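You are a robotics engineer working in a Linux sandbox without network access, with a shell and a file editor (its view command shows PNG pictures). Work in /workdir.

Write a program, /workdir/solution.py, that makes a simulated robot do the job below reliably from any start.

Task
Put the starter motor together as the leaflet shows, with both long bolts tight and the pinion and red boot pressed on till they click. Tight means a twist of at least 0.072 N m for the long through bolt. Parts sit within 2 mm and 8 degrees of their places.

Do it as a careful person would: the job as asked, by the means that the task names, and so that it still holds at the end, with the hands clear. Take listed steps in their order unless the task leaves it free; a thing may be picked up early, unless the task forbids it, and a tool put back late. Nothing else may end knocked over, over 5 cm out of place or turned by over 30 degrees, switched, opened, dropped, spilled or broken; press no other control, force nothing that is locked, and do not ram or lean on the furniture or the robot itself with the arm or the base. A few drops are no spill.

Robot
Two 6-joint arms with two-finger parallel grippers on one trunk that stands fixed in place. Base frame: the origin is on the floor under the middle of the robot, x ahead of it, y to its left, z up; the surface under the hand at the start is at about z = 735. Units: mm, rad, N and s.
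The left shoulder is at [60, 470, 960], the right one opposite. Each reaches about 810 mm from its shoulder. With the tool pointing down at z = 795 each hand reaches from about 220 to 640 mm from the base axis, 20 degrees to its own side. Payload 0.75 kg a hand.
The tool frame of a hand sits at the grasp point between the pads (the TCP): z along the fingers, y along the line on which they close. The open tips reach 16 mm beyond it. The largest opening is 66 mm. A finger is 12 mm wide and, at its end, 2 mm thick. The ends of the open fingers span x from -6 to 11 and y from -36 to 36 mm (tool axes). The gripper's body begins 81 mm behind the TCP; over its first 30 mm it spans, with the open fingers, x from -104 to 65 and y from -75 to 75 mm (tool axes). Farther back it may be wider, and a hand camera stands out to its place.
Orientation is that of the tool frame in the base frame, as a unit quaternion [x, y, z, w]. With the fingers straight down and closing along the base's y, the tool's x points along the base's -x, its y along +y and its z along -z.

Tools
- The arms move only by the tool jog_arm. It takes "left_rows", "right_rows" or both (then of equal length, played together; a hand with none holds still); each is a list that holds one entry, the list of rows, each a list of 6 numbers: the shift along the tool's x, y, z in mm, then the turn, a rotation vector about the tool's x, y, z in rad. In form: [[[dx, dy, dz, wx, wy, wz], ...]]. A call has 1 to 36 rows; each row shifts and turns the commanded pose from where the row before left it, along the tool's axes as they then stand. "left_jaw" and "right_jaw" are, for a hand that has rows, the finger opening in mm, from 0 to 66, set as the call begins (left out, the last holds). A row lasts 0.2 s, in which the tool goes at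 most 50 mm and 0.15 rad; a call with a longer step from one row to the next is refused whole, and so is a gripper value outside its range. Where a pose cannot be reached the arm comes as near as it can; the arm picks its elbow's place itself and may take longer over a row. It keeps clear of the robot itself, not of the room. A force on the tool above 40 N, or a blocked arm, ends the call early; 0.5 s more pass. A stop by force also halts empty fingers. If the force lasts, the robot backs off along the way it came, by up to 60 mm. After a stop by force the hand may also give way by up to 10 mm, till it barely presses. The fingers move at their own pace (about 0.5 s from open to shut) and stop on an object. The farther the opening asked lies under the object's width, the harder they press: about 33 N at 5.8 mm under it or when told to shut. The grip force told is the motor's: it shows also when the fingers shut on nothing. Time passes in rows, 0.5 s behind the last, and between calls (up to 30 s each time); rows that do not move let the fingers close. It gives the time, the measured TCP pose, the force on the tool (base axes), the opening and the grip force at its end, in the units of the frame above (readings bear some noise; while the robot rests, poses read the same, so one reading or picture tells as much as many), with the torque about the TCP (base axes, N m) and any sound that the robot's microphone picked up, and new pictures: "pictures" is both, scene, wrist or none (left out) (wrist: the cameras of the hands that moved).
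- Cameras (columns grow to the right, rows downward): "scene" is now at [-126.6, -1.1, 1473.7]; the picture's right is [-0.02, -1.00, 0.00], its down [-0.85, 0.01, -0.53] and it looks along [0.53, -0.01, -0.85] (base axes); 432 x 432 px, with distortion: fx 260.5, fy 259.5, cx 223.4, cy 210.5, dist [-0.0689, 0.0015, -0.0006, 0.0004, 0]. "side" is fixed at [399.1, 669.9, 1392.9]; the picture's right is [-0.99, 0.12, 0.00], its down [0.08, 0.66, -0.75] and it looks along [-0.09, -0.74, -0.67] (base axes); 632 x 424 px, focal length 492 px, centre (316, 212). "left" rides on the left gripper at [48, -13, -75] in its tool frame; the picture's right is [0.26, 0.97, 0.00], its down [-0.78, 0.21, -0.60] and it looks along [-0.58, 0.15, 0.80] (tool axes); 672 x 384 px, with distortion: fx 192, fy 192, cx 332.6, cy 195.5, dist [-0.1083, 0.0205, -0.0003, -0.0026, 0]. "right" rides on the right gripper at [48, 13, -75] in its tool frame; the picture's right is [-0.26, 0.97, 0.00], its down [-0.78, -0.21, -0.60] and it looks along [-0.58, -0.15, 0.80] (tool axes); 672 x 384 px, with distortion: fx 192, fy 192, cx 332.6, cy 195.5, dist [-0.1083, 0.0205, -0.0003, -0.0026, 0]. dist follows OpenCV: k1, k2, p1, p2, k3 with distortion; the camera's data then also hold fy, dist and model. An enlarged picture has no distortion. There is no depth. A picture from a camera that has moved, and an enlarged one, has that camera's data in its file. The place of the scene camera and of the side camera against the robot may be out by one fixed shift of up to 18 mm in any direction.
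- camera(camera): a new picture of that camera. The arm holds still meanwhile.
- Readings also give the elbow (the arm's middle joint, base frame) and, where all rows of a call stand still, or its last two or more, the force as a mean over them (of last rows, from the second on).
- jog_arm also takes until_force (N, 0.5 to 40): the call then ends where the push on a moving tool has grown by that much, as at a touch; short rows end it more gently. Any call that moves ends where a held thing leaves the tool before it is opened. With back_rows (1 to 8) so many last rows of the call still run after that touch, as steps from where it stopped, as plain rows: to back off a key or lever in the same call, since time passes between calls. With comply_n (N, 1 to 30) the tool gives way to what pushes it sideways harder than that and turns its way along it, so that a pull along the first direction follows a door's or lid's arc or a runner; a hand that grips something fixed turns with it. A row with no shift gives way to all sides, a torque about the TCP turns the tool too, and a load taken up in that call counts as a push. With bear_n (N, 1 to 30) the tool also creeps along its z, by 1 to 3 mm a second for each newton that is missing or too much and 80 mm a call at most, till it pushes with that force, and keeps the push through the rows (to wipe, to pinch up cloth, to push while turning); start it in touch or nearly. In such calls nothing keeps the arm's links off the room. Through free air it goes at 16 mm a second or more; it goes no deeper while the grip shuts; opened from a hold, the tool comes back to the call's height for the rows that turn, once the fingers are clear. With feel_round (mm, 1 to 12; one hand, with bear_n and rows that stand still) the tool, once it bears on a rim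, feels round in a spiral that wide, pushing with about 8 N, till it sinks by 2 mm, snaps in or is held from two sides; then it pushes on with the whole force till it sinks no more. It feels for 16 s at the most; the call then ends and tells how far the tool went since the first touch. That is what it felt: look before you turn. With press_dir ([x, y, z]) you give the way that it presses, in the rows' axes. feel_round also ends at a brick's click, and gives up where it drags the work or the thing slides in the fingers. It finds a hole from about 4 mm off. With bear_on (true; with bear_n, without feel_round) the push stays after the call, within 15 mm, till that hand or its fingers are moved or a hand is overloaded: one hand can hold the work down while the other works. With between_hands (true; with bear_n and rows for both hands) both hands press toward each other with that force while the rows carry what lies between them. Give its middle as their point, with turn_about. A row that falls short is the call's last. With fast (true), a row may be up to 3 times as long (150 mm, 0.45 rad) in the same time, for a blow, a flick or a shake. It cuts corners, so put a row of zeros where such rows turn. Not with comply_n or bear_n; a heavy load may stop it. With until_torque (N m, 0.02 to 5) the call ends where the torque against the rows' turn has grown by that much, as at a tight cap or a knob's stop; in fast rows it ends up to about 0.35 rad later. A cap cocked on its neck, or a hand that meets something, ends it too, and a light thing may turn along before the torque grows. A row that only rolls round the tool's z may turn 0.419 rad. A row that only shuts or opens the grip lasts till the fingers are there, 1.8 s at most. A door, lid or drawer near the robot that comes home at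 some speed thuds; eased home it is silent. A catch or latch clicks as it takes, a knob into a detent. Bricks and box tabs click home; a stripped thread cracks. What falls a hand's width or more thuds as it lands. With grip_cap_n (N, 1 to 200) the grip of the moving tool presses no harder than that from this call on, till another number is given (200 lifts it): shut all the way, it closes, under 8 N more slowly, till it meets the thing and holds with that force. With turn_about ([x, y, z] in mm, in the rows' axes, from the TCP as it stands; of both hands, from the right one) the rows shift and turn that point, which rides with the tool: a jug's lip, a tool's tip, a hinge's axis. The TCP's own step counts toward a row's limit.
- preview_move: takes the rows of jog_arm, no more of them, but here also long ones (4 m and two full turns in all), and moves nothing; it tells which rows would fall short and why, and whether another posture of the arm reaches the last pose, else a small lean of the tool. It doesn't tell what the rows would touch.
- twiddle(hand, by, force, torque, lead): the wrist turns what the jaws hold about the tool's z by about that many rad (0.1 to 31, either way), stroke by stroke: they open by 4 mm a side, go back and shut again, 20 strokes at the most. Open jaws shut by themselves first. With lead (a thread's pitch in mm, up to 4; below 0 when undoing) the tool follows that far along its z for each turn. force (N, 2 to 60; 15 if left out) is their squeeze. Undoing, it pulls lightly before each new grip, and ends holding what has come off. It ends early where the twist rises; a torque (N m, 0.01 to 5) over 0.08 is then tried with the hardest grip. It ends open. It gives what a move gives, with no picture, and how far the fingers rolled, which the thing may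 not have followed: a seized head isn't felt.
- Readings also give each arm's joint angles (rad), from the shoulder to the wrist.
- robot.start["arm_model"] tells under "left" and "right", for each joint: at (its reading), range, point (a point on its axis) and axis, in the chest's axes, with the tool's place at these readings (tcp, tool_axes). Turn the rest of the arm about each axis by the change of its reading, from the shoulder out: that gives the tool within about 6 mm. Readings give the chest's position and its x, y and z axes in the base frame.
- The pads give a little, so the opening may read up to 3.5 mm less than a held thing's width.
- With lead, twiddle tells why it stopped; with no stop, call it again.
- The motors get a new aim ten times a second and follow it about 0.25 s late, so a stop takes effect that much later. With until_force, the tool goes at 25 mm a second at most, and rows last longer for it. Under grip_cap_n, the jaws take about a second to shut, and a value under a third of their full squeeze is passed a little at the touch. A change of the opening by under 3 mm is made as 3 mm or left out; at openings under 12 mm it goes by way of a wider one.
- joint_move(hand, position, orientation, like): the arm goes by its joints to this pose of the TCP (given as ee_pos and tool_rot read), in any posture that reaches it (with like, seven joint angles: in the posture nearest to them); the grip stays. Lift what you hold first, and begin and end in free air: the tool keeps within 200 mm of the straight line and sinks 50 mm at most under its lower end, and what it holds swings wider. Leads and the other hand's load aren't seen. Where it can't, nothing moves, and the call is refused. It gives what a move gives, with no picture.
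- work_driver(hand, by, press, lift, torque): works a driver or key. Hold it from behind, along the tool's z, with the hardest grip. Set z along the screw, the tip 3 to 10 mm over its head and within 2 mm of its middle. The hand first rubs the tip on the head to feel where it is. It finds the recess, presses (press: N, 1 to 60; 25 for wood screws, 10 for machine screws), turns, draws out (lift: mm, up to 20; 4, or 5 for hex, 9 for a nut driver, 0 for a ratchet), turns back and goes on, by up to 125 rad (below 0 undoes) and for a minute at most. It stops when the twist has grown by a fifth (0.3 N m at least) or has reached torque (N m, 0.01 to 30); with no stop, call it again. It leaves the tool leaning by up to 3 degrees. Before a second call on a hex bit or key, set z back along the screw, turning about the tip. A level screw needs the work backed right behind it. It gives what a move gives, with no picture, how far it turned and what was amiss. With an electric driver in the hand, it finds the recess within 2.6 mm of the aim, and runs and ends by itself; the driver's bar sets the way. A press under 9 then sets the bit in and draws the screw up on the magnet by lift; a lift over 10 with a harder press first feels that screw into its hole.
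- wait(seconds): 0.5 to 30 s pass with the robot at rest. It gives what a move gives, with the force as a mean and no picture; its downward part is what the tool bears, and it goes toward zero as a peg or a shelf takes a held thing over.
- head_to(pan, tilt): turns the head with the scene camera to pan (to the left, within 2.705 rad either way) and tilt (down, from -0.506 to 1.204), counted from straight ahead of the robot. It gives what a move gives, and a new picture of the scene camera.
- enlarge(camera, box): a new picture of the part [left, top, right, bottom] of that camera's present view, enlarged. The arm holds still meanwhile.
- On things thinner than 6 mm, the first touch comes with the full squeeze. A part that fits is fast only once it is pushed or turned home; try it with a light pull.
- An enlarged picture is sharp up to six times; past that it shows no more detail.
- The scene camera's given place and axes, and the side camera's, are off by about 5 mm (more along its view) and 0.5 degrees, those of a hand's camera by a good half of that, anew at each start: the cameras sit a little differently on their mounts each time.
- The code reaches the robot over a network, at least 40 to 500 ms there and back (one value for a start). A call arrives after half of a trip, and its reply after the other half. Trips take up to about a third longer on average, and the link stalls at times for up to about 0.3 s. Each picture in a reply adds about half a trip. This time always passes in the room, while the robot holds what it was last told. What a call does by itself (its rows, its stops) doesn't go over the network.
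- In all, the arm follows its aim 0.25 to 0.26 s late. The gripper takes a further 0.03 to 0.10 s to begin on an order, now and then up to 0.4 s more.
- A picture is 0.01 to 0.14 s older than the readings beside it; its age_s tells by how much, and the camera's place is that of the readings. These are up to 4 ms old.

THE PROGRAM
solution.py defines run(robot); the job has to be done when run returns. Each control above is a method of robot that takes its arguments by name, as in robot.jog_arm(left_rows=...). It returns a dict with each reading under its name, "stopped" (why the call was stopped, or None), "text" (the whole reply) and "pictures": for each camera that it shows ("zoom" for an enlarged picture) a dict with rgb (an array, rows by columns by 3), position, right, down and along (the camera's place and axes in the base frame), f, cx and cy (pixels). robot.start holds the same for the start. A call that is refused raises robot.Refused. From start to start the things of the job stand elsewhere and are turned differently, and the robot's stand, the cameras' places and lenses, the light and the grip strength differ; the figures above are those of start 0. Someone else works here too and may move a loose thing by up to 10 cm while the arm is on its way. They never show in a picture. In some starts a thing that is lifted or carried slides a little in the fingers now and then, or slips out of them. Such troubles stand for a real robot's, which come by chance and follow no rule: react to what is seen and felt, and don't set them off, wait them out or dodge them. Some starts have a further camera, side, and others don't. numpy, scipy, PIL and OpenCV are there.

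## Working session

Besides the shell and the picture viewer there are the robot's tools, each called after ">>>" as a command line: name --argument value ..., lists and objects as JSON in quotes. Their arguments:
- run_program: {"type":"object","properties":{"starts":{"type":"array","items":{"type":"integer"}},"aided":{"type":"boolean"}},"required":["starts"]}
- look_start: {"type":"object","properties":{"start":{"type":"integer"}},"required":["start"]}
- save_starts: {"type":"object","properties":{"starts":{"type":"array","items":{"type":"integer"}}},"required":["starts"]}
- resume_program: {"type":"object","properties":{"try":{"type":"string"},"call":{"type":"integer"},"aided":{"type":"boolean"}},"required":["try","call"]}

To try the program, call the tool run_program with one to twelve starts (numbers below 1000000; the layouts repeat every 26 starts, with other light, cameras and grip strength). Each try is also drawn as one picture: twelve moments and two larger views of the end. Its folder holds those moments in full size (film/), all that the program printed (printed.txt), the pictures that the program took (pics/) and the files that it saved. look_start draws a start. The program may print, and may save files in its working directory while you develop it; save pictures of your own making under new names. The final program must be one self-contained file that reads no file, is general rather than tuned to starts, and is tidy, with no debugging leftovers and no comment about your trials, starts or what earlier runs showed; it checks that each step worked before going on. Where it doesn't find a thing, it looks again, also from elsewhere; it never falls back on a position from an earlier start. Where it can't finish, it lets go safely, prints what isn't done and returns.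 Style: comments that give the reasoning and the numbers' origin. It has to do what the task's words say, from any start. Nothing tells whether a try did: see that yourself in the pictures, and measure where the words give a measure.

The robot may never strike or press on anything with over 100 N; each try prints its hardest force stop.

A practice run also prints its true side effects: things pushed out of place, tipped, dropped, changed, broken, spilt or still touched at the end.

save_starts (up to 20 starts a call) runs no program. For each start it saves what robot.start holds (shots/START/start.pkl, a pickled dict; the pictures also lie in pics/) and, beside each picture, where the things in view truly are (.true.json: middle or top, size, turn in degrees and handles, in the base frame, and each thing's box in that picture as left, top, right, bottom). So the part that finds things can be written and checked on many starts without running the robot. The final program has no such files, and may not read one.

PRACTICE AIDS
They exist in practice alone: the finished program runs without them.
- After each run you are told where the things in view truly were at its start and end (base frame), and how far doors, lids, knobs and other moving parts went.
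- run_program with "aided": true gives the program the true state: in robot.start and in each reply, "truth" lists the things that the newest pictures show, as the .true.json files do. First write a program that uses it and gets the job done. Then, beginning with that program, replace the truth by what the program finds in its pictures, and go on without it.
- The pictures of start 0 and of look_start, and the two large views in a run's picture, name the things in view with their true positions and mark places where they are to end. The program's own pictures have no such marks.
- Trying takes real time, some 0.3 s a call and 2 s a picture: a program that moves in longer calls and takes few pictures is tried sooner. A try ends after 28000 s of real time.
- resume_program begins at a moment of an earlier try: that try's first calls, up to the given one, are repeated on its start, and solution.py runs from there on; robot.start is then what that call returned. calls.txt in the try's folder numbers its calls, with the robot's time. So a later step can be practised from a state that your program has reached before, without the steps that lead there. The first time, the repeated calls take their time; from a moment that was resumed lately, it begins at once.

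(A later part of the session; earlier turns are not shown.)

```bash
cd /workdir && cat src/a_geom.py src/b_shapes.py src/c_view.py
```

```text
import functools
import itertools
import math
from typing import NamedTuple

import cv2
import numpy as np
from scipy.optimize import least_squares
from scipy.spatial import ConvexHull
from scipy.spatial.transform import Rotation

# ---------------------------------------------------------------------------
# Poses: 4 x 4 matrices, lengths in mm
# ---------------------------------------------------------------------------

X, Y, Z = np.eye(3)
DEG = math.pi / 180


def unit(v):
    v = np.asarray(v, float)
    return v / (np.linalg.norm(v, axis=-1, keepdims=True) + 1e-12)


def rot(vector):
    return cv2.Rodrigues(np.asarray(vector, float))[0]


def rotvec(matrix):
    return Rotation.from_matrix(matrix).as_rotvec()


def pose(position=(0, 0, 0), axes=np.eye(3)):
    T = np.eye(4)
    T[:3, :3] = axes
    T[:3, 3] = position
    return T


def inv(T):
    return pose(-T[:3, :3].T @ T[:3, 3], T[:3, :3].T)


def apply(T, points):
    return np.asarray(points, float) @ T[:3, :3].T + T[:3, 3]


def spin(angle):
    return pose(axes=rot(Z * angle))


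def up(height):
    return pose(Z * height)


def nudge(T, step):
    """T shifted by step[:3] and turned about its own origin by step[3:]."""
    return pose(T[:3, 3] + step[:3], rot(step[3:]) @ T[:3, :3])


def gap(A, B):
    """The step that takes A to B."""
    return np.r_[B[:3, 3] - A[:3, 3], rotvec(B[:3, :3] @ A[:3, :3].T)]


def angle_between(a, b):
    return math.atan2(np.linalg.norm(np.cross(a, b)), np.dot(a, b))


def align(a, b):
    """The least rotation that takes direction a to direction b."""
    axis = np.cross(a, b)
    if np.linalg.norm(axis) < 1e-9:
        axis = np.cross(a, X if abs(a[0]) < 0.9 else Y)
    return rot(unit(axis) * angle_between(a, b))


def wrap(angle, period=2 * math.pi):
    return (angle + period / 2) % period - period / 2


def heading(T):
    return math.atan2(T[1, 0], T[0, 0])


# ---------------------------------------------------------------------------
# Solid models: they tell which edges a camera sees
# ---------------------------------------------------------------------------

class Lathe:
    """A solid of revolution about local z. The profile is a list of (r, z)
    corners; a third entry 0 marks a corner that shows no sharp edge."""

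    def __init__(self, profile, at=(0, 0)):
        self.at = np.array([at[0], at[1], 0.0])
        self.corners = np.array([(*c, 1)[:3] for c in profile], float)
        self.start = self.corners[:, :2]
        self.span = np.roll(self.start, -1, 0) - self.start
        real = self.start[:, 0] + self.start[:, 0] + self.span[:, 0] > 0
        self.start, self.span = self.start[real], self.span[real]
        r, z = self.corners[:, 0].max(), self.corners[:, 1]
        self.bounds = self.at + list(itertools.product((-r, r), (-r, r), (z.min(), z.max())))

    def edges(self, eye, pitch):
        """Points and tangents on the corner circles and the outlines of the walls."""
        points, tangents = [], []
        for r, z, sharp in self.corners:
            if sharp and r > 0:
                n = max(10, int(2 * math.pi * r / pitch))
                a = (np.arange(n) + 0.5) * 2 * math.pi / n
                points.append(np.c_[r * np.cos(a), r * np.sin(a), np.full(n, z)])
                tangents.append(np.c_[-np.sin(a), np.cos(a), np.zeros(n)])
        e = eye - self.at
        for (r, z), (dr, dz) in zip(self.start, self.span):
            if abs(dz) < 1.1:
                continue
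            c = (r + (e[2] - z) * dr / dz) / (math.hypot(e[0], e[1]) + 1e-9)
            if abs(c) < 0.97:
                n = max(2, int(math.hypot(dr, dz) / pitch))
                s = (np.arange(n) + 0.5) / n
                for a in math.atan2(e[1], e[0]) + np.array([-1, 1]) * math.acos(c):
                    out = np.array([math.cos(a), math.sin(a), 0])
                    points.append(np.outer(r + s * dr, out) + np.outer(z + s * dz, Z))
                    tangents.append(np.tile(unit(dr * out + dz * Z), (n, 1)))
        if not points:
            return np.zeros((0, 3)), np.zeros((0, 3))
        return np.vstack(points) + self.at, np.vstack(tangents)

    def hit(self, eye, rays):
        """For each ray eye + t * ray, the first t > 0 on the surface, else inf."""
        e = eye - self.at
        (r, z), (dr, dz) = self.start.T, self.span.T
        rr = (rays[:, :2] ** 2).sum(1)[:, None]
        er = (rays[:, :2] @ e[:2])[:, None]
        ee = e[:2] @ e[:2]
        rz = rays[:, 2:] + 1e-12
        flat = np.abs(dz) < 1e-9
        t = (z[flat] - e[2]) / rz
        s = (np.sqrt(np.maximum(ee + 2 * er * t + rr * t * t, 0)) - r[flat]) / dr[flat]
        found = [np.where((s >= 0) & (s <= 1) & (t > 0), t, np.inf)]
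        r, z, dz, slope = r[~flat], z[~flat], dz[~flat], dr[~flat] / dz[~flat]
        r0, r1 = r + slope * (e[2] - z), slope * rz
        a, b, c = rr - r1 * r1 + 1e-12, er - r0 * r1, ee - r0 * r0
        square = b * b - a * c
        root = np.sqrt(np.maximum(square, 0))
        for t in ((-b - root) / a, (-b + root) / a):
            s = (e[2] + t * rz - z) / dz
            found.append(np.where((square > 0) & (s >= 0) & (s <= 1) & (t > 0), t, np.inf))
        return np.hstack(found).min(1)

    def cloud(self, pitch):
        """Points all over the surface."""
        rings = []
        for start, span in zip(self.start, self.span):
            n = math.ceil(np.linalg.norm(span) / pitch)
            for r, z in start + np.outer(np.arange(n + 1) / max(n, 1), span):
                a = np.linspace(0, 2 * math.pi, math.ceil(2 * math.pi * r / pitch) + 1, endpoint=False)
                rings.append(np.c_[r * np.cos(a), r * np.sin(a), np.full(len(a), z)])
        return np.vstack(rings) + self.at


class Hull:
    """A convex solid, given by its corners."""

    def __init__(self, corners, drawn=True):
        hull = ConvexHull(np.asarray(corners, float))
        self.corners, self.bounds, self.faces = hull.points, hull.points, hull.simplices
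        self.planes = np.unique(hull.equations.round(5), axis=0)
        self.lines, self.creases = [], []  # sharp edges; blunt ones, which only show in outline
        for i, near in enumerate(hull.neighbors if drawn else []):
            for k, j in enumerate(near):
                line, planes = hull.points[np.delete(hull.simplices[i], k)], hull.equations[[i, j]]
                if i < j and planes[0, :3] @ planes[1, :3] < 0.9:
                    self.lines.append(line)
                elif i < j and planes[0, :3] @ planes[1, :3] < 0.999:
                    self.creases.append((line, planes))

    def edges(self, eye, pitch):
        points, tangents = [np.zeros((0, 3))], [np.zeros((0, 3))]
        for a, b in self.lines + [line for line, planes in self.creases if np.prod(planes @ [*eye, 1]) < 0]:
            n = max(1, int(np.linalg.norm(b - a) / pitch))
            points.append(a + np.outer((np.arange(n) + 0.5) / n, b - a))
            tangents.append(np.tile(unit(b - a), (n, 1)))
        return np.vstack(points), np.vstack(tangents)

    def hit(self, eye, rays):
        rate = rays @ self.planes[:, :3].T + 1e-12
        t = -(self.planes[:, :3] @ eye + self.planes[:, 3]) / rate
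        enter = np.where(rate < 0, t, -np.inf).max(1)
        leave = np.where(rate > 0, t, np.inf).min(1)
        return np.where((enter < leave) & (enter > 0), enter, np.inf)

    def cloud(self, pitch):
        points = []
        for a, b, c in self.corners[self.faces]:
            n = math.ceil(max(np.linalg.norm([a - b, b - c, c - a], axis=1)) / pitch)
            i, j = np.triu_indices(n + 1)
            points.append(a + np.outer(i / n, b - a) + np.outer((n - j) / n, c - a))
        return np.vstack(points)

    def distance(self, points):
        """How far the points lie outside (a little too small off the corners)."""
        return (points @ self.planes[:, :3].T + self.planes[:, 3]).max(1)


class Placed:
    """A solid at the pose T, so that several parts can be fitted as one body."""

    def __init__(self, solid, T):
        self.solid, self.T = solid, T

    def edges(self, eye, pitch):
        points, tangents = self.solid.edges(apply(inv(self.T), eye), pitch)
        return apply(self.T, points), tangents @ self.T[:3, :3].T

    def hit(self, eye, rays):
        return self.solid.hit(apply(inv(self.T), eye), rays @ self.T[:3, :3])


def prism(outline, z0, z1, drawn=True):
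    return Hull([(x, y, z) for x, y in outline for z in (z0, z1)], drawn)


def box(x0, x1, y0, y1, z0, z1, drawn=True):
    return prism([(x0, y0), (x1, y0), (x1, y1), (x0, y1)], z0, z1, drawn)


def circle(r, z, at=(0, 0)):
    """A mark or shallow hole: only its outline counts."""
    return Lathe([(r, z - 0.01), (r + 0.01, z, 0), (r, z, 0)], at)


def surface(solids, pitch=2.5):
    points = np.vstack([solid.cloud(pitch) for solid in solids])
    return points[np.unique((points / (0.5 * pitch)).round(), axis=0, return_index=True)[1]]


def depth_along(bodies, eye, rays):
    """First hit of each ray on any of the bodies: (solids, pose) pairs."""
    t = np.full(len(rays), np.inf)
    for solids, T in bodies:
        local_eye, local_rays = apply(inv(T), eye), rays @ T[:3, :3]
        for solid in solids:
            t = np.minimum(t, solid.hit(local_eye, local_rays))
    return t


def visible_edges(solids, T, view, pitch, others=()):
    """The edge points and tangents (model frame) of a body that the view shows."""
    eye = apply(inv(T), view.eye)
    points, tangents = map(np.vstack, zip(*(s.edges(eye, pitch) for s in solids)))
    world = apply(T, points)
    keep = view.shows(world, 3)
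    points, tangents, world = points[keep], tangents[keep], world[keep]
    rays = world - view.eye
    reach = np.linalg.norm(rays, axis=1)
    # A ray that grazes a round wall meets it a little before the outline: try
    # a ray 0.12 mm to either side, and take the point if either gets there.
    side = unit(np.cross(rays, tangents @ T[:3, :3].T))
    own = [depth_along([(solids, T)], view.eye, rays + k * 0.12 * side) for k in (-1, 1)]
    keep = np.maximum(*own) > 1 - 0.3 / reach
    # What other bodies hide is known less well, so keep 0.8 mm from their outlines.
    if others:
        for k in (-1, 1):
            keep[keep] = depth_along(others, view.eye, (rays + k * 0.8 * side)[keep]) > 1 - 1.0 / reach[keep]
    return points[keep], tangents[keep]


# ---------------------------------------------------------------------------
# Pictures, and fitting a model's edges to them
# ---------------------------------------------------------------------------

def camera_pose(picture):
    axes = np.c_[picture["right"], picture["down"], picture["along"]]
    return pose(picture["position"], Rotation.from_matrix(axes).as_matrix())


class View:
    """A picture and the pose T of the camera that took it."""

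    def __init__(self, picture, T=None):
        self.rgb = picture["rgb"]
        self.height, self.width = self.rgb.shape[:2]
        self.f = np.array([picture["f"], picture.get("fy", picture["f"])], float)
        self.centre = np.array([picture["cx"], picture["cy"]], float)
        self.dist = picture.get("dist")
        self.T = camera_pose(picture) if T is None else T
        self._slopes = {}

    @property
    def eye(self):
        return self.T[:3, 3]

    @property
    def matrix(self):
        return np.array([[self.f[0], 0, self.centre[0]], [0, self.f[1], self.centre[1]], [0, 0, 1]])

    def reduced(self, factor):
        """The same view with fewer pixels."""
        rgb = cv2.resize(self.rgb, None, fx=factor, fy=factor, interpolation=cv2.INTER_AREA)
        (f, fy), (cx, cy) = self.f * factor, (self.centre + 0.5) * factor - 0.5
        return View({"rgb": rgb, "f": f, "fy": fy, "cx": cx, "cy": cy, "dist": self.dist}, self.T)

    def project(self, points):
        local = (np.asarray(points, float) - self.eye) @ self.T[:3, :3]
        xy = local[..., :2] / np.maximum(local[..., 2:], 1e-3)
        if self.dist is not None:
            k1, k2, p1, p2, k3 = self.dist
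            x, y = xy[..., 0], xy[..., 1]
            r2 = np.minimum(x * x + y * y, 6.0)
            g = 1 + r2 * (k1 + r2 * (k2 + r2 * k3))
            xy = np.stack([x * g + 2 * p1 * x * y + p2 * (r2 + 2 * x * x),
                           y * g + p1 * (r2 + 2 * y * y) + 2 * p2 * x * y], -1)
        return xy * self.f + self.centre

    def rays(self, pixels):
        xy = (np.asarray(pixels, float).reshape(-1, 2) - self.centre) / self.f
        if self.dist is not None:
            xy = cv2.undistortPoints(xy[:, None], np.eye(3), np.asarray(self.dist, float))[:, 0]
        return unit(np.c_[xy, np.ones(len(xy))] @ self.T[:3, :3].T)

    def at_height(self, pixels, z):
        rays = self.rays(pixels)
        return self.eye + rays * (z - self.eye[2]) / rays[:, 2:]

    def mask(self, body, others=()):
        """The pixels that show this body."""
        solids, T = body
        corners = self.project(apply(T, np.vstack([solid.bounds for solid in solids])))
        low, high = (np.clip(c, 0, [self.width, self.height]).astype(int) for c in (corners.min(0), corners.max(0) + 1))
        pixels = np.stack(np.meshgrid(*map(np.arange, low, high)), -1).reshape(-1, 2)
        rays = self.rays(pixels)
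        seen = pixels[depth_along([body], self.eye, rays) < depth_along(others, self.eye, rays)]
        mask = np.zeros((self.height, self.width), bool)
        mask[seen[:, 1], seen[:, 0]] = True
        return mask

    def shows(self, points, margin=0):
        u, v = np.moveaxis(self.project(points), -1, 0)
        ahead = (np.asarray(points, float) - self.eye) @ self.T[:3, 2] > 5
        return ahead & (u >= margin) & (v >= margin) & (u < self.width - 1 - margin) & (v < self.height - 1 - margin)

    def scale(self, point):
        """Pixels per mm at a point."""
        return self.f[0] / max((point - self.eye) @ self.T[:3, 2], 5.0)

    def slopes(self, blur):
        """The colour gradient as a tensor (xx, xy, yy). It is taken on a log
        scale, so that it does not depend on the light, with colour counted
        double, since shading and wood grain change brightness more than hue."""
        if blur not in self._slopes:
            log = np.log(cv2.GaussianBlur(self.rgb.astype(np.float32), (0, 0), blur) + 25)
            grey = log.mean(2, keepdims=True)
            log = grey + 2 * (log - grey)
            gx, gy = (cv2.Scharr(log, cv2.CV_32F, *d) * (blur / 32) for d in ((1, 0), (0, 1)))
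            self._slopes[blur] = np.dstack([(gx * gx).mean(2), (gx * gy).mean(2), (gy * gy).mean(2)])
        return self._slopes[blur]

    def strength(self, pixels, normals, blur):
        """How much the picture changes across edges with these normals, less
        what it changes along them. pixels: (edges, trials, 2)."""
        pixels = pixels.astype(np.float32)
        t = cv2.remap(self.slopes(blur), pixels[..., 0], pixels[..., 1], cv2.INTER_LINEAR)
        nx, ny = normals[:, :1].astype(np.float32), normals[:, 1:].astype(np.float32)
        across = t[..., 0] * nx * nx + 2 * t[..., 1] * nx * ny + t[..., 2] * ny * ny
        along = t[..., 0] + t[..., 2] - across
        return np.sqrt(np.maximum(across - 4 * along, 0))


# A step of some 7 % in brightness gives this strength; grain stays well under it.
EDGE_LEVEL = 0.025
# A model laid on the wrong thing finds about this share of its edges.
CHANCE = 0.2


def edge_pixels(view, T, points, tangents):
    world = apply(T, points)
    pixels = view.project(world)
    run = unit(view.project(world + 0.05 * tangents @ T[:3, :3].T) - pixels)
    return pixels, np.c_[-run[:, 1], run[:, 0]]


def saturate(strength):
    return strength ** 2 / (strength ** 2 + EDGE_LEVEL ** 2)


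def nearest_edges(view, pixels, normals, reach, blur):
    """For each edge point: the offset along its normal to the likeliest edge
    in the picture within about `reach` pixels, and a weight for it."""
    offsets = np.arange(-math.ceil(2.5 * reach + 1), math.ceil(2.5 * reach + 1) + 0.1, 0.5)
    s = view.strength(pixels[:, None] + offsets[None, :, None] * normals[:, None], normals, blur)
    left, mid, right = s[:, :-2], s[:, 1:-1], s[:, 2:]
    peak = (mid > left) & (mid >= right)
    where = offsets[1:-1] + 0.25 * (left - right) / np.minimum(left - 2 * mid + right, -1e-9) * peak
    weight = peak * saturate(mid) * np.exp(-0.5 * (where / reach) ** 2)
    total = weight.sum(1) + 1e-9
    return (weight * where).sum(1) / total, total / (total + 0.3)


def best_shift(view, pixels, normals, radius, step, blur):
    """The shift of the whole outline that lays it best on edges, and its score."""
    ticks = np.arange(-math.ceil(radius / step), math.ceil(radius / step) + 1) * step
    shifts = np.stack(np.meshgrid(ticks, ticks), -1).reshape(-1, 2)
    shifts = shifts[np.linalg.norm(shifts, axis=1) <= radius + step / 2][:32000]
    score = saturate(view.strength(pixels[:, None] + shifts[None], normals, blur)).mean(0)
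    return shifts[score.argmax()], score.max()


def pixel_jacobian(view, world, normals, pivot):
    """How far each edge point moves along its normal for each part of a step."""
    base = view.project(world)
    gradient = np.stack([((view.project(world + 0.01 * d) - base) * normals).sum(1) for d in (X, Y, Z)], 1) / 0.01
    return np.hstack([gradient, np.cross(world - pivot, gradient)])


class Fit(NamedTuple):
    T: np.ndarray
    share: float  # of the model's visible edges, found in the picture
    length: float  # of those edges, in pixels
    covariance: np.ndarray

    @property
    def evidence(self):
        """Edges found count for the pose, edges missed against it."""
        return (self.share - CHANCE) * self.length


def fit_edges(solids, T, views, spread, others=(), start=4.0, anchor=None):
    """Refine the pose T of a body on the edges in the views. spread: how far
    (3 mm, 3 rad, along the world's axes) the pose may lie from the anchor; start: how many pixels."""
    anchor = T if anchor is None else anchor
    prior = np.diag(1 / np.square(spread)) if np.ndim(spread) == 1 else np.linalg.inv(spread)
    reaches = [r for r in (12.0, 8.0, 5.5, 4.0, 2.8, 2.0, 1.4, 1.0) if r <= start] + [0.8]
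    for stage, reach in enumerate(reaches):
        if stage % 3 == 0:
            edges = [visible_edges(solids, T, v, 3 / v.scale(T[:3, 3]), others) for v in views]
        for _ in range(2):
            H, g, found = prior.copy(), prior @ gap(T, anchor), np.zeros(0)
            for view, (points, tangents) in zip(views, edges):
                if len(points) < 8:
                    continue
                pixels, normals = edge_pixels(view, T, points, tangents)
                offset, weight = nearest_edges(view, pixels, normals, reach, 1.0 if reach < 3 else 2.0)
                J = pixel_jacobian(view, apply(T, points), normals, T[:3, 3])
                # Neighbouring points err together, so each counts as if 1.5 px unsure.
                w = weight / max(1.5, reach) ** 2
                H += J.T @ (J * w[:, None])
                g += J.T @ (w * offset)
                found = np.r_[found, weight]
            T = nudge(T, np.linalg.solve(H, g))
    return Fit(T, found.sum() / max(len(found), 1), 3 * len(found), np.linalg.inv(H))


def slide_to_edges(solids, T, view, radius, others=()):
    """Move T across the line of sight, by up to radius mm, to where its edges fit best."""
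    scale = view.scale(T[:3, 3])
    points, tangents = visible_edges(solids, T, view, 5 / scale, others)
    if len(points) < 8:
        return T, -np.inf
    every = max(1, len(points) // 250)
    pixels, normals = edge_pixels(view, T, points[::every], tangents[::every])
    step = max(1.5, radius * scale / 30)
    shift, score = best_shift(view, pixels, normals, radius * scale, step, 2.0 if step < 3 else 3.0)
    centre = apply(T, points.mean(0))
    old, new = view.rays([view.project(centre), view.project(centre) + shift])
    return nudge(T, np.r_[(new - old) * np.linalg.norm(centre - view.eye), 0, 0, 0]), (score - 1.5 * CHANCE) * len(points)


def match(solids, guesses, view, doubt, spread, others, keep=2, start=8):
    """The best fit that comes of these guesses, each up to `doubt` mm off across the view."""
    slid = sorted((slide_to_edges(solids, T, view, doubt, others) for T in guesses), key=lambda s: -s[1])
    best = max((fit_edges(solids, T, [view], spread, others, start) for T, _ in slid[:keep]), key=lambda fit: fit.evidence)
    return fit_edges(solids, best.T, [view], spread, others, 2)
```

```bash
cd /workdir && cat src/d_hand.py src/e_arm.py
```

```text
# ---------------------------------------------------------------------------
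# The hand's shape in the tool frame, measured on pictures of it
# ---------------------------------------------------------------------------

TIP = 16.0  # the fingertips' z
TIP_MIDDLE = 3.5  # the x of the middle of their 10 mm edge
# Cross sections of a finger: z, x from and to, y from and to (outward from the tip's inner face).
FINGER_SECTIONS = [(TIP, -1.5, 8.5, -0.12, 1.65), (-4, -8.5, 12.43, 1.84, 10.54), (-26, -17, 17.5, 3.9, 20),
                   (-33, -20, 22, 4.6, 23), (-45, -26, 30, 5.5, 27), (-56, -23, 24, 4, 27), (-78, -21, 21, 3, 26)]
PALM = [box(-25, 23, -77, 77, -110, -77, False),  # the rail that the fingers run on
        box(20, 69, -26, 26, -102, -67, False),  # the camera
        box(-108, -20, -28, 28, -155, -81, False),  # an empty camera mount
        box(-38, 38, -42, 42, -240, -105, False)]  # motors and wrist


@functools.lru_cache(maxsize=64)
def finger_pair(opening):
    solids = []
    for side in (-1, 1):
        for first, last in ((0, 1), (1, 2), (2, 6)):
            corners = [(x, side * (opening / 2 + y), z) for z, x0, x1, y0, y1 in FINGER_SECTIONS[first:last + 1]
                       for x in (x1, x0) for y in (y0, y1)]
            solids.append(Hull(corners, False))
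            if first == 0:
                # The edges near the tip that the hand's camera sees.
                solids[-1].lines = [solids[-1].corners[[a, b]] for a, b in ((0, 2), (0, 1), (2, 6), (1, 5), (0, 4))]
    return solids


def fingers(opening):
    return finger_pair(round(opening, 1))


def hand_axes(yaw, tilt, roll=0.0):
    """Tool axes with the fingers down and the camera looking along yaw; tilt
    leans the fingers toward yaw, roll leans them sideways."""
    return rot(Z * yaw) @ rot(-Y * tilt) @ rot(X * roll) @ np.diag([-1.0, 1.0, -1.0])


# ---------------------------------------------------------------------------
# One arm: its kinematics, their errors, and moves that allow for joint friction
# ---------------------------------------------------------------------------

MOVING_JOINTS = [0, 1, 3, 4, 5, 6]  # the model's third joint is rigid
WAIST, SHOULDER, ELBOW, FOREARM, PITCH, ROLL = range(6)
UPPER_ARM, LOWER_ARM, HAND_LENGTH = 306.0, 300.0, 200.0  # from the arm model
STRETCH = 597.0  # shoulder to wrist: the elbow is then still bent by 20 degrees
# How far the true arm may differ from the read one: offset, sag and play of the six joints (rad;
# the makers speak of 2 to 6 degrees), a shift of the whole arm (mm), and the hand's seat (mm, rad).
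ERROR_SPREAD = np.r_[0.02, 0.015, 0.015, 0.04, 0.03, 0.06, [0.01] * 6, [0.004] * 6, [15] * 3, [1] * 3, [0.005] * 3]
STIFFNESS = np.array([43, 265, 227, 10, 37, 10]) * 1e3  # of the joints, N mm per rad


class Trouble(Exception):
    """A step did not go as it should."""


class Arm:
    """Joint angles q are always as the motors read them. The true hand lies
    where `true_pose` puts it, once `errors` has been calibrated."""

    def __init__(self, robot, side):
        self.robot, self.side = robot, side
        model = robot.start["arm_model"][side]
        chest = pose(robot.start["chest position"], np.array(robot.start["chest axes"]).T)
        self.rest = np.array(model["at"])[MOVING_JOINTS]
        self.limits = np.array(model["range"])[MOVING_JOINTS]
        self.points = apply(chest, np.array(model["point"])[MOVING_JOINTS])
        self.axes = unit(np.array(model["axis"])[MOVING_JOINTS] @ chest[:3, :3].T)
        self.home = chest @ pose(model["tcp"], Rotation.from_matrix(np.array(model["tool_axes"]).T).as_matrix())
        self.errors = np.zeros(len(ERROR_SPREAD))
        self.drift, self.load = np.zeros(6), 0.0  # what `dead_band` has yet to learn; the load in N
        self.take(robot.start)
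        self.aim, self.aim_known = self.read, False
        self.lens = robot.start["pictures"][side]
        self.mount = self.told_mount = inv(self.read) @ camera_pose(self.lens)

    # -- kinematics

    def forward(self, q, jacobian=False):
        R, t, axes, points = np.eye(3), np.zeros(3), [], []
        for axis, point, turn in zip(self.axes, self.points, q - self.rest):
            axes.append(R @ axis)
            points.append(R @ point + t)
            step = rot(axis * turn)
            t, R = t + R @ (point - step @ point), R @ step
        T = pose(t, R) @ self.home
        if not jacobian:
            return T
        axes, arms = np.array(axes).T, (T[:3, 3] - np.array(points)).T
        return T, np.vstack([axes[[1, 2, 0]] * arms[[2, 0, 1]] - axes[[2, 0, 1]] * arms[[1, 2, 0]], axes])

    def inverse(self, T, q):
        """The angles near q at which the model gives T; None if it is out of reach."""
        scale = np.array([1, 1, 1, HAND_LENGTH, HAND_LENGTH, HAND_LENGTH])
        q = np.array(q, float)
        for _ in range(40):
            now, J = self.forward(q, True)
            miss, J = gap(now, T) * scale, J * scale[:, None]
            if np.abs(miss).max() < 0.01:
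                return q
            step = np.linalg.solve(J.T @ J + np.eye(6), J.T @ miss)
            q += step * min(1, 0.3 / np.abs(step).max())
        return None

    def offsets(self, q, errors):
        """True minus read joint angles: a fixed part, and sag and play under the hand's weight."""
        T, J = self.forward(q, True)
        x, y = -0.5 * HAND_LENGTH * T[:2, 2]
        lever = J[2] + J[3] * y - J[4] * x
        return errors[:6] + errors[6:12] * lever / 400 + errors[12:18] * np.tanh(lever / 15)

    def true_pose(self, q, errors=None):
        e = self.errors if errors is None else errors
        return pose(e[18:21]) @ self.forward(q + self.offsets(q, e)) @ pose(e[21:24], rot(e[24:27]))

    def solve(self, T, near=None):
        """The read angles that bring the true hand to T: next to `near`, or else with the elbow up."""
        e = self.errors
        T = pose(-e[18:21]) @ T @ inv(pose(e[21:24], rot(e[24:27])))
        if near is None:
            was, new = (wrist_of(P) - self.points[SHOULDER] for P in (self.home, T))
            swing = wrap(math.atan2(new[1], new[0]) - math.atan2(was[1], was[0]))
            near = np.array([self.rest[WAIST] + swing * self.axes[WAIST, 2], 0.6, 1.4, 0, 1.0, 0])
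            near[ROLL] = heading(inv(self.forward(near)) @ T) * (self.axes[ROLL] @ self.home[:3, 2])
        true = self.inverse(T, near + self.offsets(near, e))
        if true is None:
            raise Trouble(f"the {self.side} arm cannot reach")
        return true - self.offsets(true - self.offsets(near, e), e)

    @property
    def shoulder(self):
        return self.points[SHOULDER] + self.errors[18:21]

    def strain(self, T):
        """For an array of tool poses: about 0 if easy, more near the arm's limits, inf beyond them."""
        fingers_way, reach = T[..., :3, 2], wrist_of(T) - self.shoulder
        d = np.linalg.norm(reach, axis=-1)
        slope = np.arcsin(reach[..., 2] / d) - np.arccos(
            np.clip((d * d + LOWER_ARM ** 2 - UPPER_ARM ** 2) / (2 * d * LOWER_ARM), -1, 1))
        forearm = unit(reach * [1, 1, 0]) * np.cos(slope)[..., None] + Z * np.sin(slope)[..., None]
        hinge = unit(np.cross(forearm, fingers_way))
        pitch, roll, twist = (np.arccos(np.clip((a * b).sum(-1), -1, 1)) for a, b in (
            (forearm, fingers_way), (hinge, T[..., :3, 1]), (hinge, unit(np.cross(Z, reach)))))
        # The straighter the elbow, the less exactly the hand comes to rest.
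        cost = (np.maximum(d - 520, 0) / 25) ** 2 + (np.maximum(np.abs(pitch - 1.1) - 0.5, 0) / 0.15) ** 2
        # The wrist locks up when straight, and the hand meets the forearm when bent far.
        able = (d < STRETCH) & (d > 260) & (pitch > 0.3) & (pitch < 1.8) & (roll < 2.75) & (twist < 1.5)
        return np.where(able, cost + (roll / 2) ** 4 + twist ** 2, np.inf)

    def within_reach(self, T):
        """T, drawn toward the shoulder as far as it has to be."""
        reach = wrist_of(T) - self.shoulder
        excess = np.linalg.norm(reach[:2]) - math.sqrt(max(STRETCH ** 2 - reach[2] ** 2, 0))
        return pose(-unit(reach * [1, 1, 0]) * max(excess, 0)) @ T

    # -- readings and pictures

    def take(self, reply):
        def get(name):
            return np.array(reply[f"{self.side}_{name}"], float)

        self.reply = reply
        self.read = pose(get("ee_pos"), Rotation.from_quat(get("tool_rot")).as_matrix())
        # Angles and orientation are good to 0.7 mrad, the position to 0.05 mm: weigh them so.
        angles = get("joint angles")[MOVING_JOINTS]
        T, J = self.forward(angles, True)
        weight = np.repeat([7e-4 / 0.05, 1], 3) ** 2
        self.q = angles + np.linalg.solve(J.T * weight @ J + np.eye(6), J.T * weight @ gap(T, self.read))
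        self.force, self.width = get("contact_force"), float(get("grip_width"))
        return reply

    @property
    def tool(self):
        return self.true_pose(self.q)

    def view_of(self, picture):
        q = self.inverse(camera_pose(picture) @ inv(self.told_mount), self.q)
        self.q = self.q if q is None else q
        view = View(picture, self.tool @ self.mount)
        view.q, view.tool, view.hand = self.q, self.tool, (fingers(self.width), self.tool)
        return view

    def look(self, points):
        """A picture, enlarged to just hold these points."""
        frame = zoom_frame(View(self.lens, self.tool @ self.mount), points)
        return self.view_of(self.robot.enlarge(camera=self.side, box=frame)["pictures"]["zoom"])

    # -- moves

    def play(self, commands, jaw=None, **options):
        """Command these joint angles, one row each."""
        if jaw is not None:
            options[f"{self.side}_jaw"] = float(np.clip(jaw, 0, 66))
        rows = []
        for q in commands:
            start = self.aim
            whole = gap(start, self.forward(q))
            parts = max(1, math.ceil(np.linalg.norm(whole[:3]) / 49), math.ceil(np.linalg.norm(whole[3:]) / 0.148))
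            for k in range(parts):
                step = inv(self.aim) @ nudge(start, whole * (k + 1) / parts)
                # The robot reads rows to 0.1 mm and 0.1 mrad; its aim is the sum of what it read.
                shift, turn = step[:3, 3].round(1), rotvec(step[:3, :3]).round(4)
                self.aim = self.aim @ pose(shift, rot(turn))
                rows.append([*shift.tolist(), *turn.tolist()])
        for first in range(0, len(rows), 36):
            self.take(self.robot.jog_arm(**{f"{self.side}_rows": [rows[first:first + 36]]}, **options))
            if self.reply["stopped"]:
                self.lose_aim()
                raise Trouble(f"the {self.side} arm stopped: {self.reply['stopped']}")

    def lose_aim(self):
        """The robot has set the aim itself, to about where the hand is."""
        self.aim, self.aim_known = self.read, False

    def find_aim(self):
        """Only joint_move sets the aim outright: send it to where the hand already is."""
        if not self.aim_known:
            aim = self.forward(self.q + self.dead_band(self.q)[0])
            place, turn = aim[:3, 3].round(1), Rotation.from_matrix(aim[:3, :3]).as_quat().round(4)
            self.take(self.robot.joint_move(hand=self.side, position=place.tolist(), orientation=turn.tolist()))
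            self.aim, self.aim_known = pose(place, Rotation.from_quat(turn).as_matrix()), True

    def dead_band(self, q):
        """A joint stays put while its command lies within `friction` of its angle plus `sag`.
        The figures (mrad) come from moving each joint to and fro at several reaches."""
        T, J = self.forward(q, True)
        reach = np.linalg.norm((T[:3, 3] - 150 * T[:3, 2] - self.points[SHOULDER])[:2])
        sag = np.array([0, 2.9 - 0.059 * reach, -4.7, 0, -1.3, 0]) + [0, 0, 0, 0.03, 0.035, 0] * J[2]
        friction = np.array([2.3, 7 + 0.0272 * reach, 6, 2.1, 4, 2.4])
        return sag / 1000 + self.drift + J[2] * self.load / STIFFNESS, friction / 1000

    def follow(self, angles, free=True, **options):
        """Take the joints through these angles, each command leading its joint by the
        friction. The last row takes the lead off again, or the joints would creep on."""
        start, last, way, commands = self.q, self.q, np.zeros(6), []
        for q in angles:
            moves = np.abs(q - last) > 6e-4
            way, last = np.where(moves, np.sign(q - last), way), np.where(moves, q, last)
            sag, friction = self.dead_band(q)
            commands.append(q + sag + way * friction)
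        self.play(commands + commands[-1:] * 2 + [angles[-1] + sag], **options)
        if free:
            slid = np.abs(self.q - start) > 0.012
            self.drift = np.clip(self.drift + 0.15 * slid * np.clip(angles[-1] - self.q, -0.005, 0.005), -0.01, 0.01)

    def line(self, T, start=None, pace=12.0):
        """Joint angles along the straight way to T."""
        q = self.q if start is None else start
        begin = self.true_pose(q)
        whole, angles = gap(begin, T), []
        for share in eased(max(np.linalg.norm(whole[:3]) / pace, np.linalg.norm(whole[3:]) / 0.08)):
            q = self.solve(nudge(begin, whole * share), q)
            angles.append(q)
        return angles

    def sweep(self, start, end):
        """Joint angles along the even turn of all joints from start to end."""
        way = np.linalg.norm(self.forward(end)[:3, 3] - self.forward(start)[:3, 3])
        return [start + (end - start) * share for share in eased(max(way / 32, np.abs(end - start).max() / 0.1))]

    def go(self, T, pace=12.0, **options):
        self.follow(self.line(T, pace=pace), **options)

    def set_jaw(self, opening, rows=3, **options):
        self.take(self.robot.jog_arm(**{f"{self.side}_rows": [[[0] * 6] * rows], f"{self.side}_jaw": opening}, **options))

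    def settle(self, T, point, across=0.5, along=1.0, tries=4):
        """Bring a point of the hand to where it lies for the tool pose T. Each call lands
        about 0.45 mm off at random, so it may take a few."""
        for _ in range(tries):
            miss = apply(T, point) - apply(self.tool, point)
            if math.hypot(*miss[:2]) < across and abs(miss[2]) < along and np.abs(gap(self.tool, T)[3:]).max() < DEG:
                return
            self.go(T)


def wrist_of(T):
    return T[..., :3, 3] - HAND_LENGTH * T[..., :3, 2]


def eased(steps):
    """Shares of a way of so many full steps, starting and ending gently."""
    if steps < 0.6:
        return np.ones(1)
    n = math.ceil(steps) + 2
    speed = np.minimum(np.minimum(np.arange(n) + 1, n - np.arange(n) - 0.4), 2.5)
    return np.cumsum(speed) / speed.sum()


def zoom_frame(view, points):
    """The box in the camera's whole field that holds the points, in the field's own shape."""
    pixels = view.project(points)
    size = np.array([view.width, view.height])
    low, high = np.clip(pixels.min(0), 0, size), np.clip(pixels.max(0), 0, size)
    half = size * np.clip(((high - low) / size).max(), 1 / 6, 1) / 2
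    middle = np.clip((low + high) / 2, half, size - half)
    return [int(round(v)) for v in (*(middle - half), *(middle + half))]


CUBE_DIRECTIONS = unit([d for d in itertools.product((-1, 0, 1), repeat=3) if any(d)])


def ball(centre, radius):
    """Points that stand for a ball, to frame a picture with."""
    return np.asarray(centre) + radius * CUBE_DIRECTIONS
```

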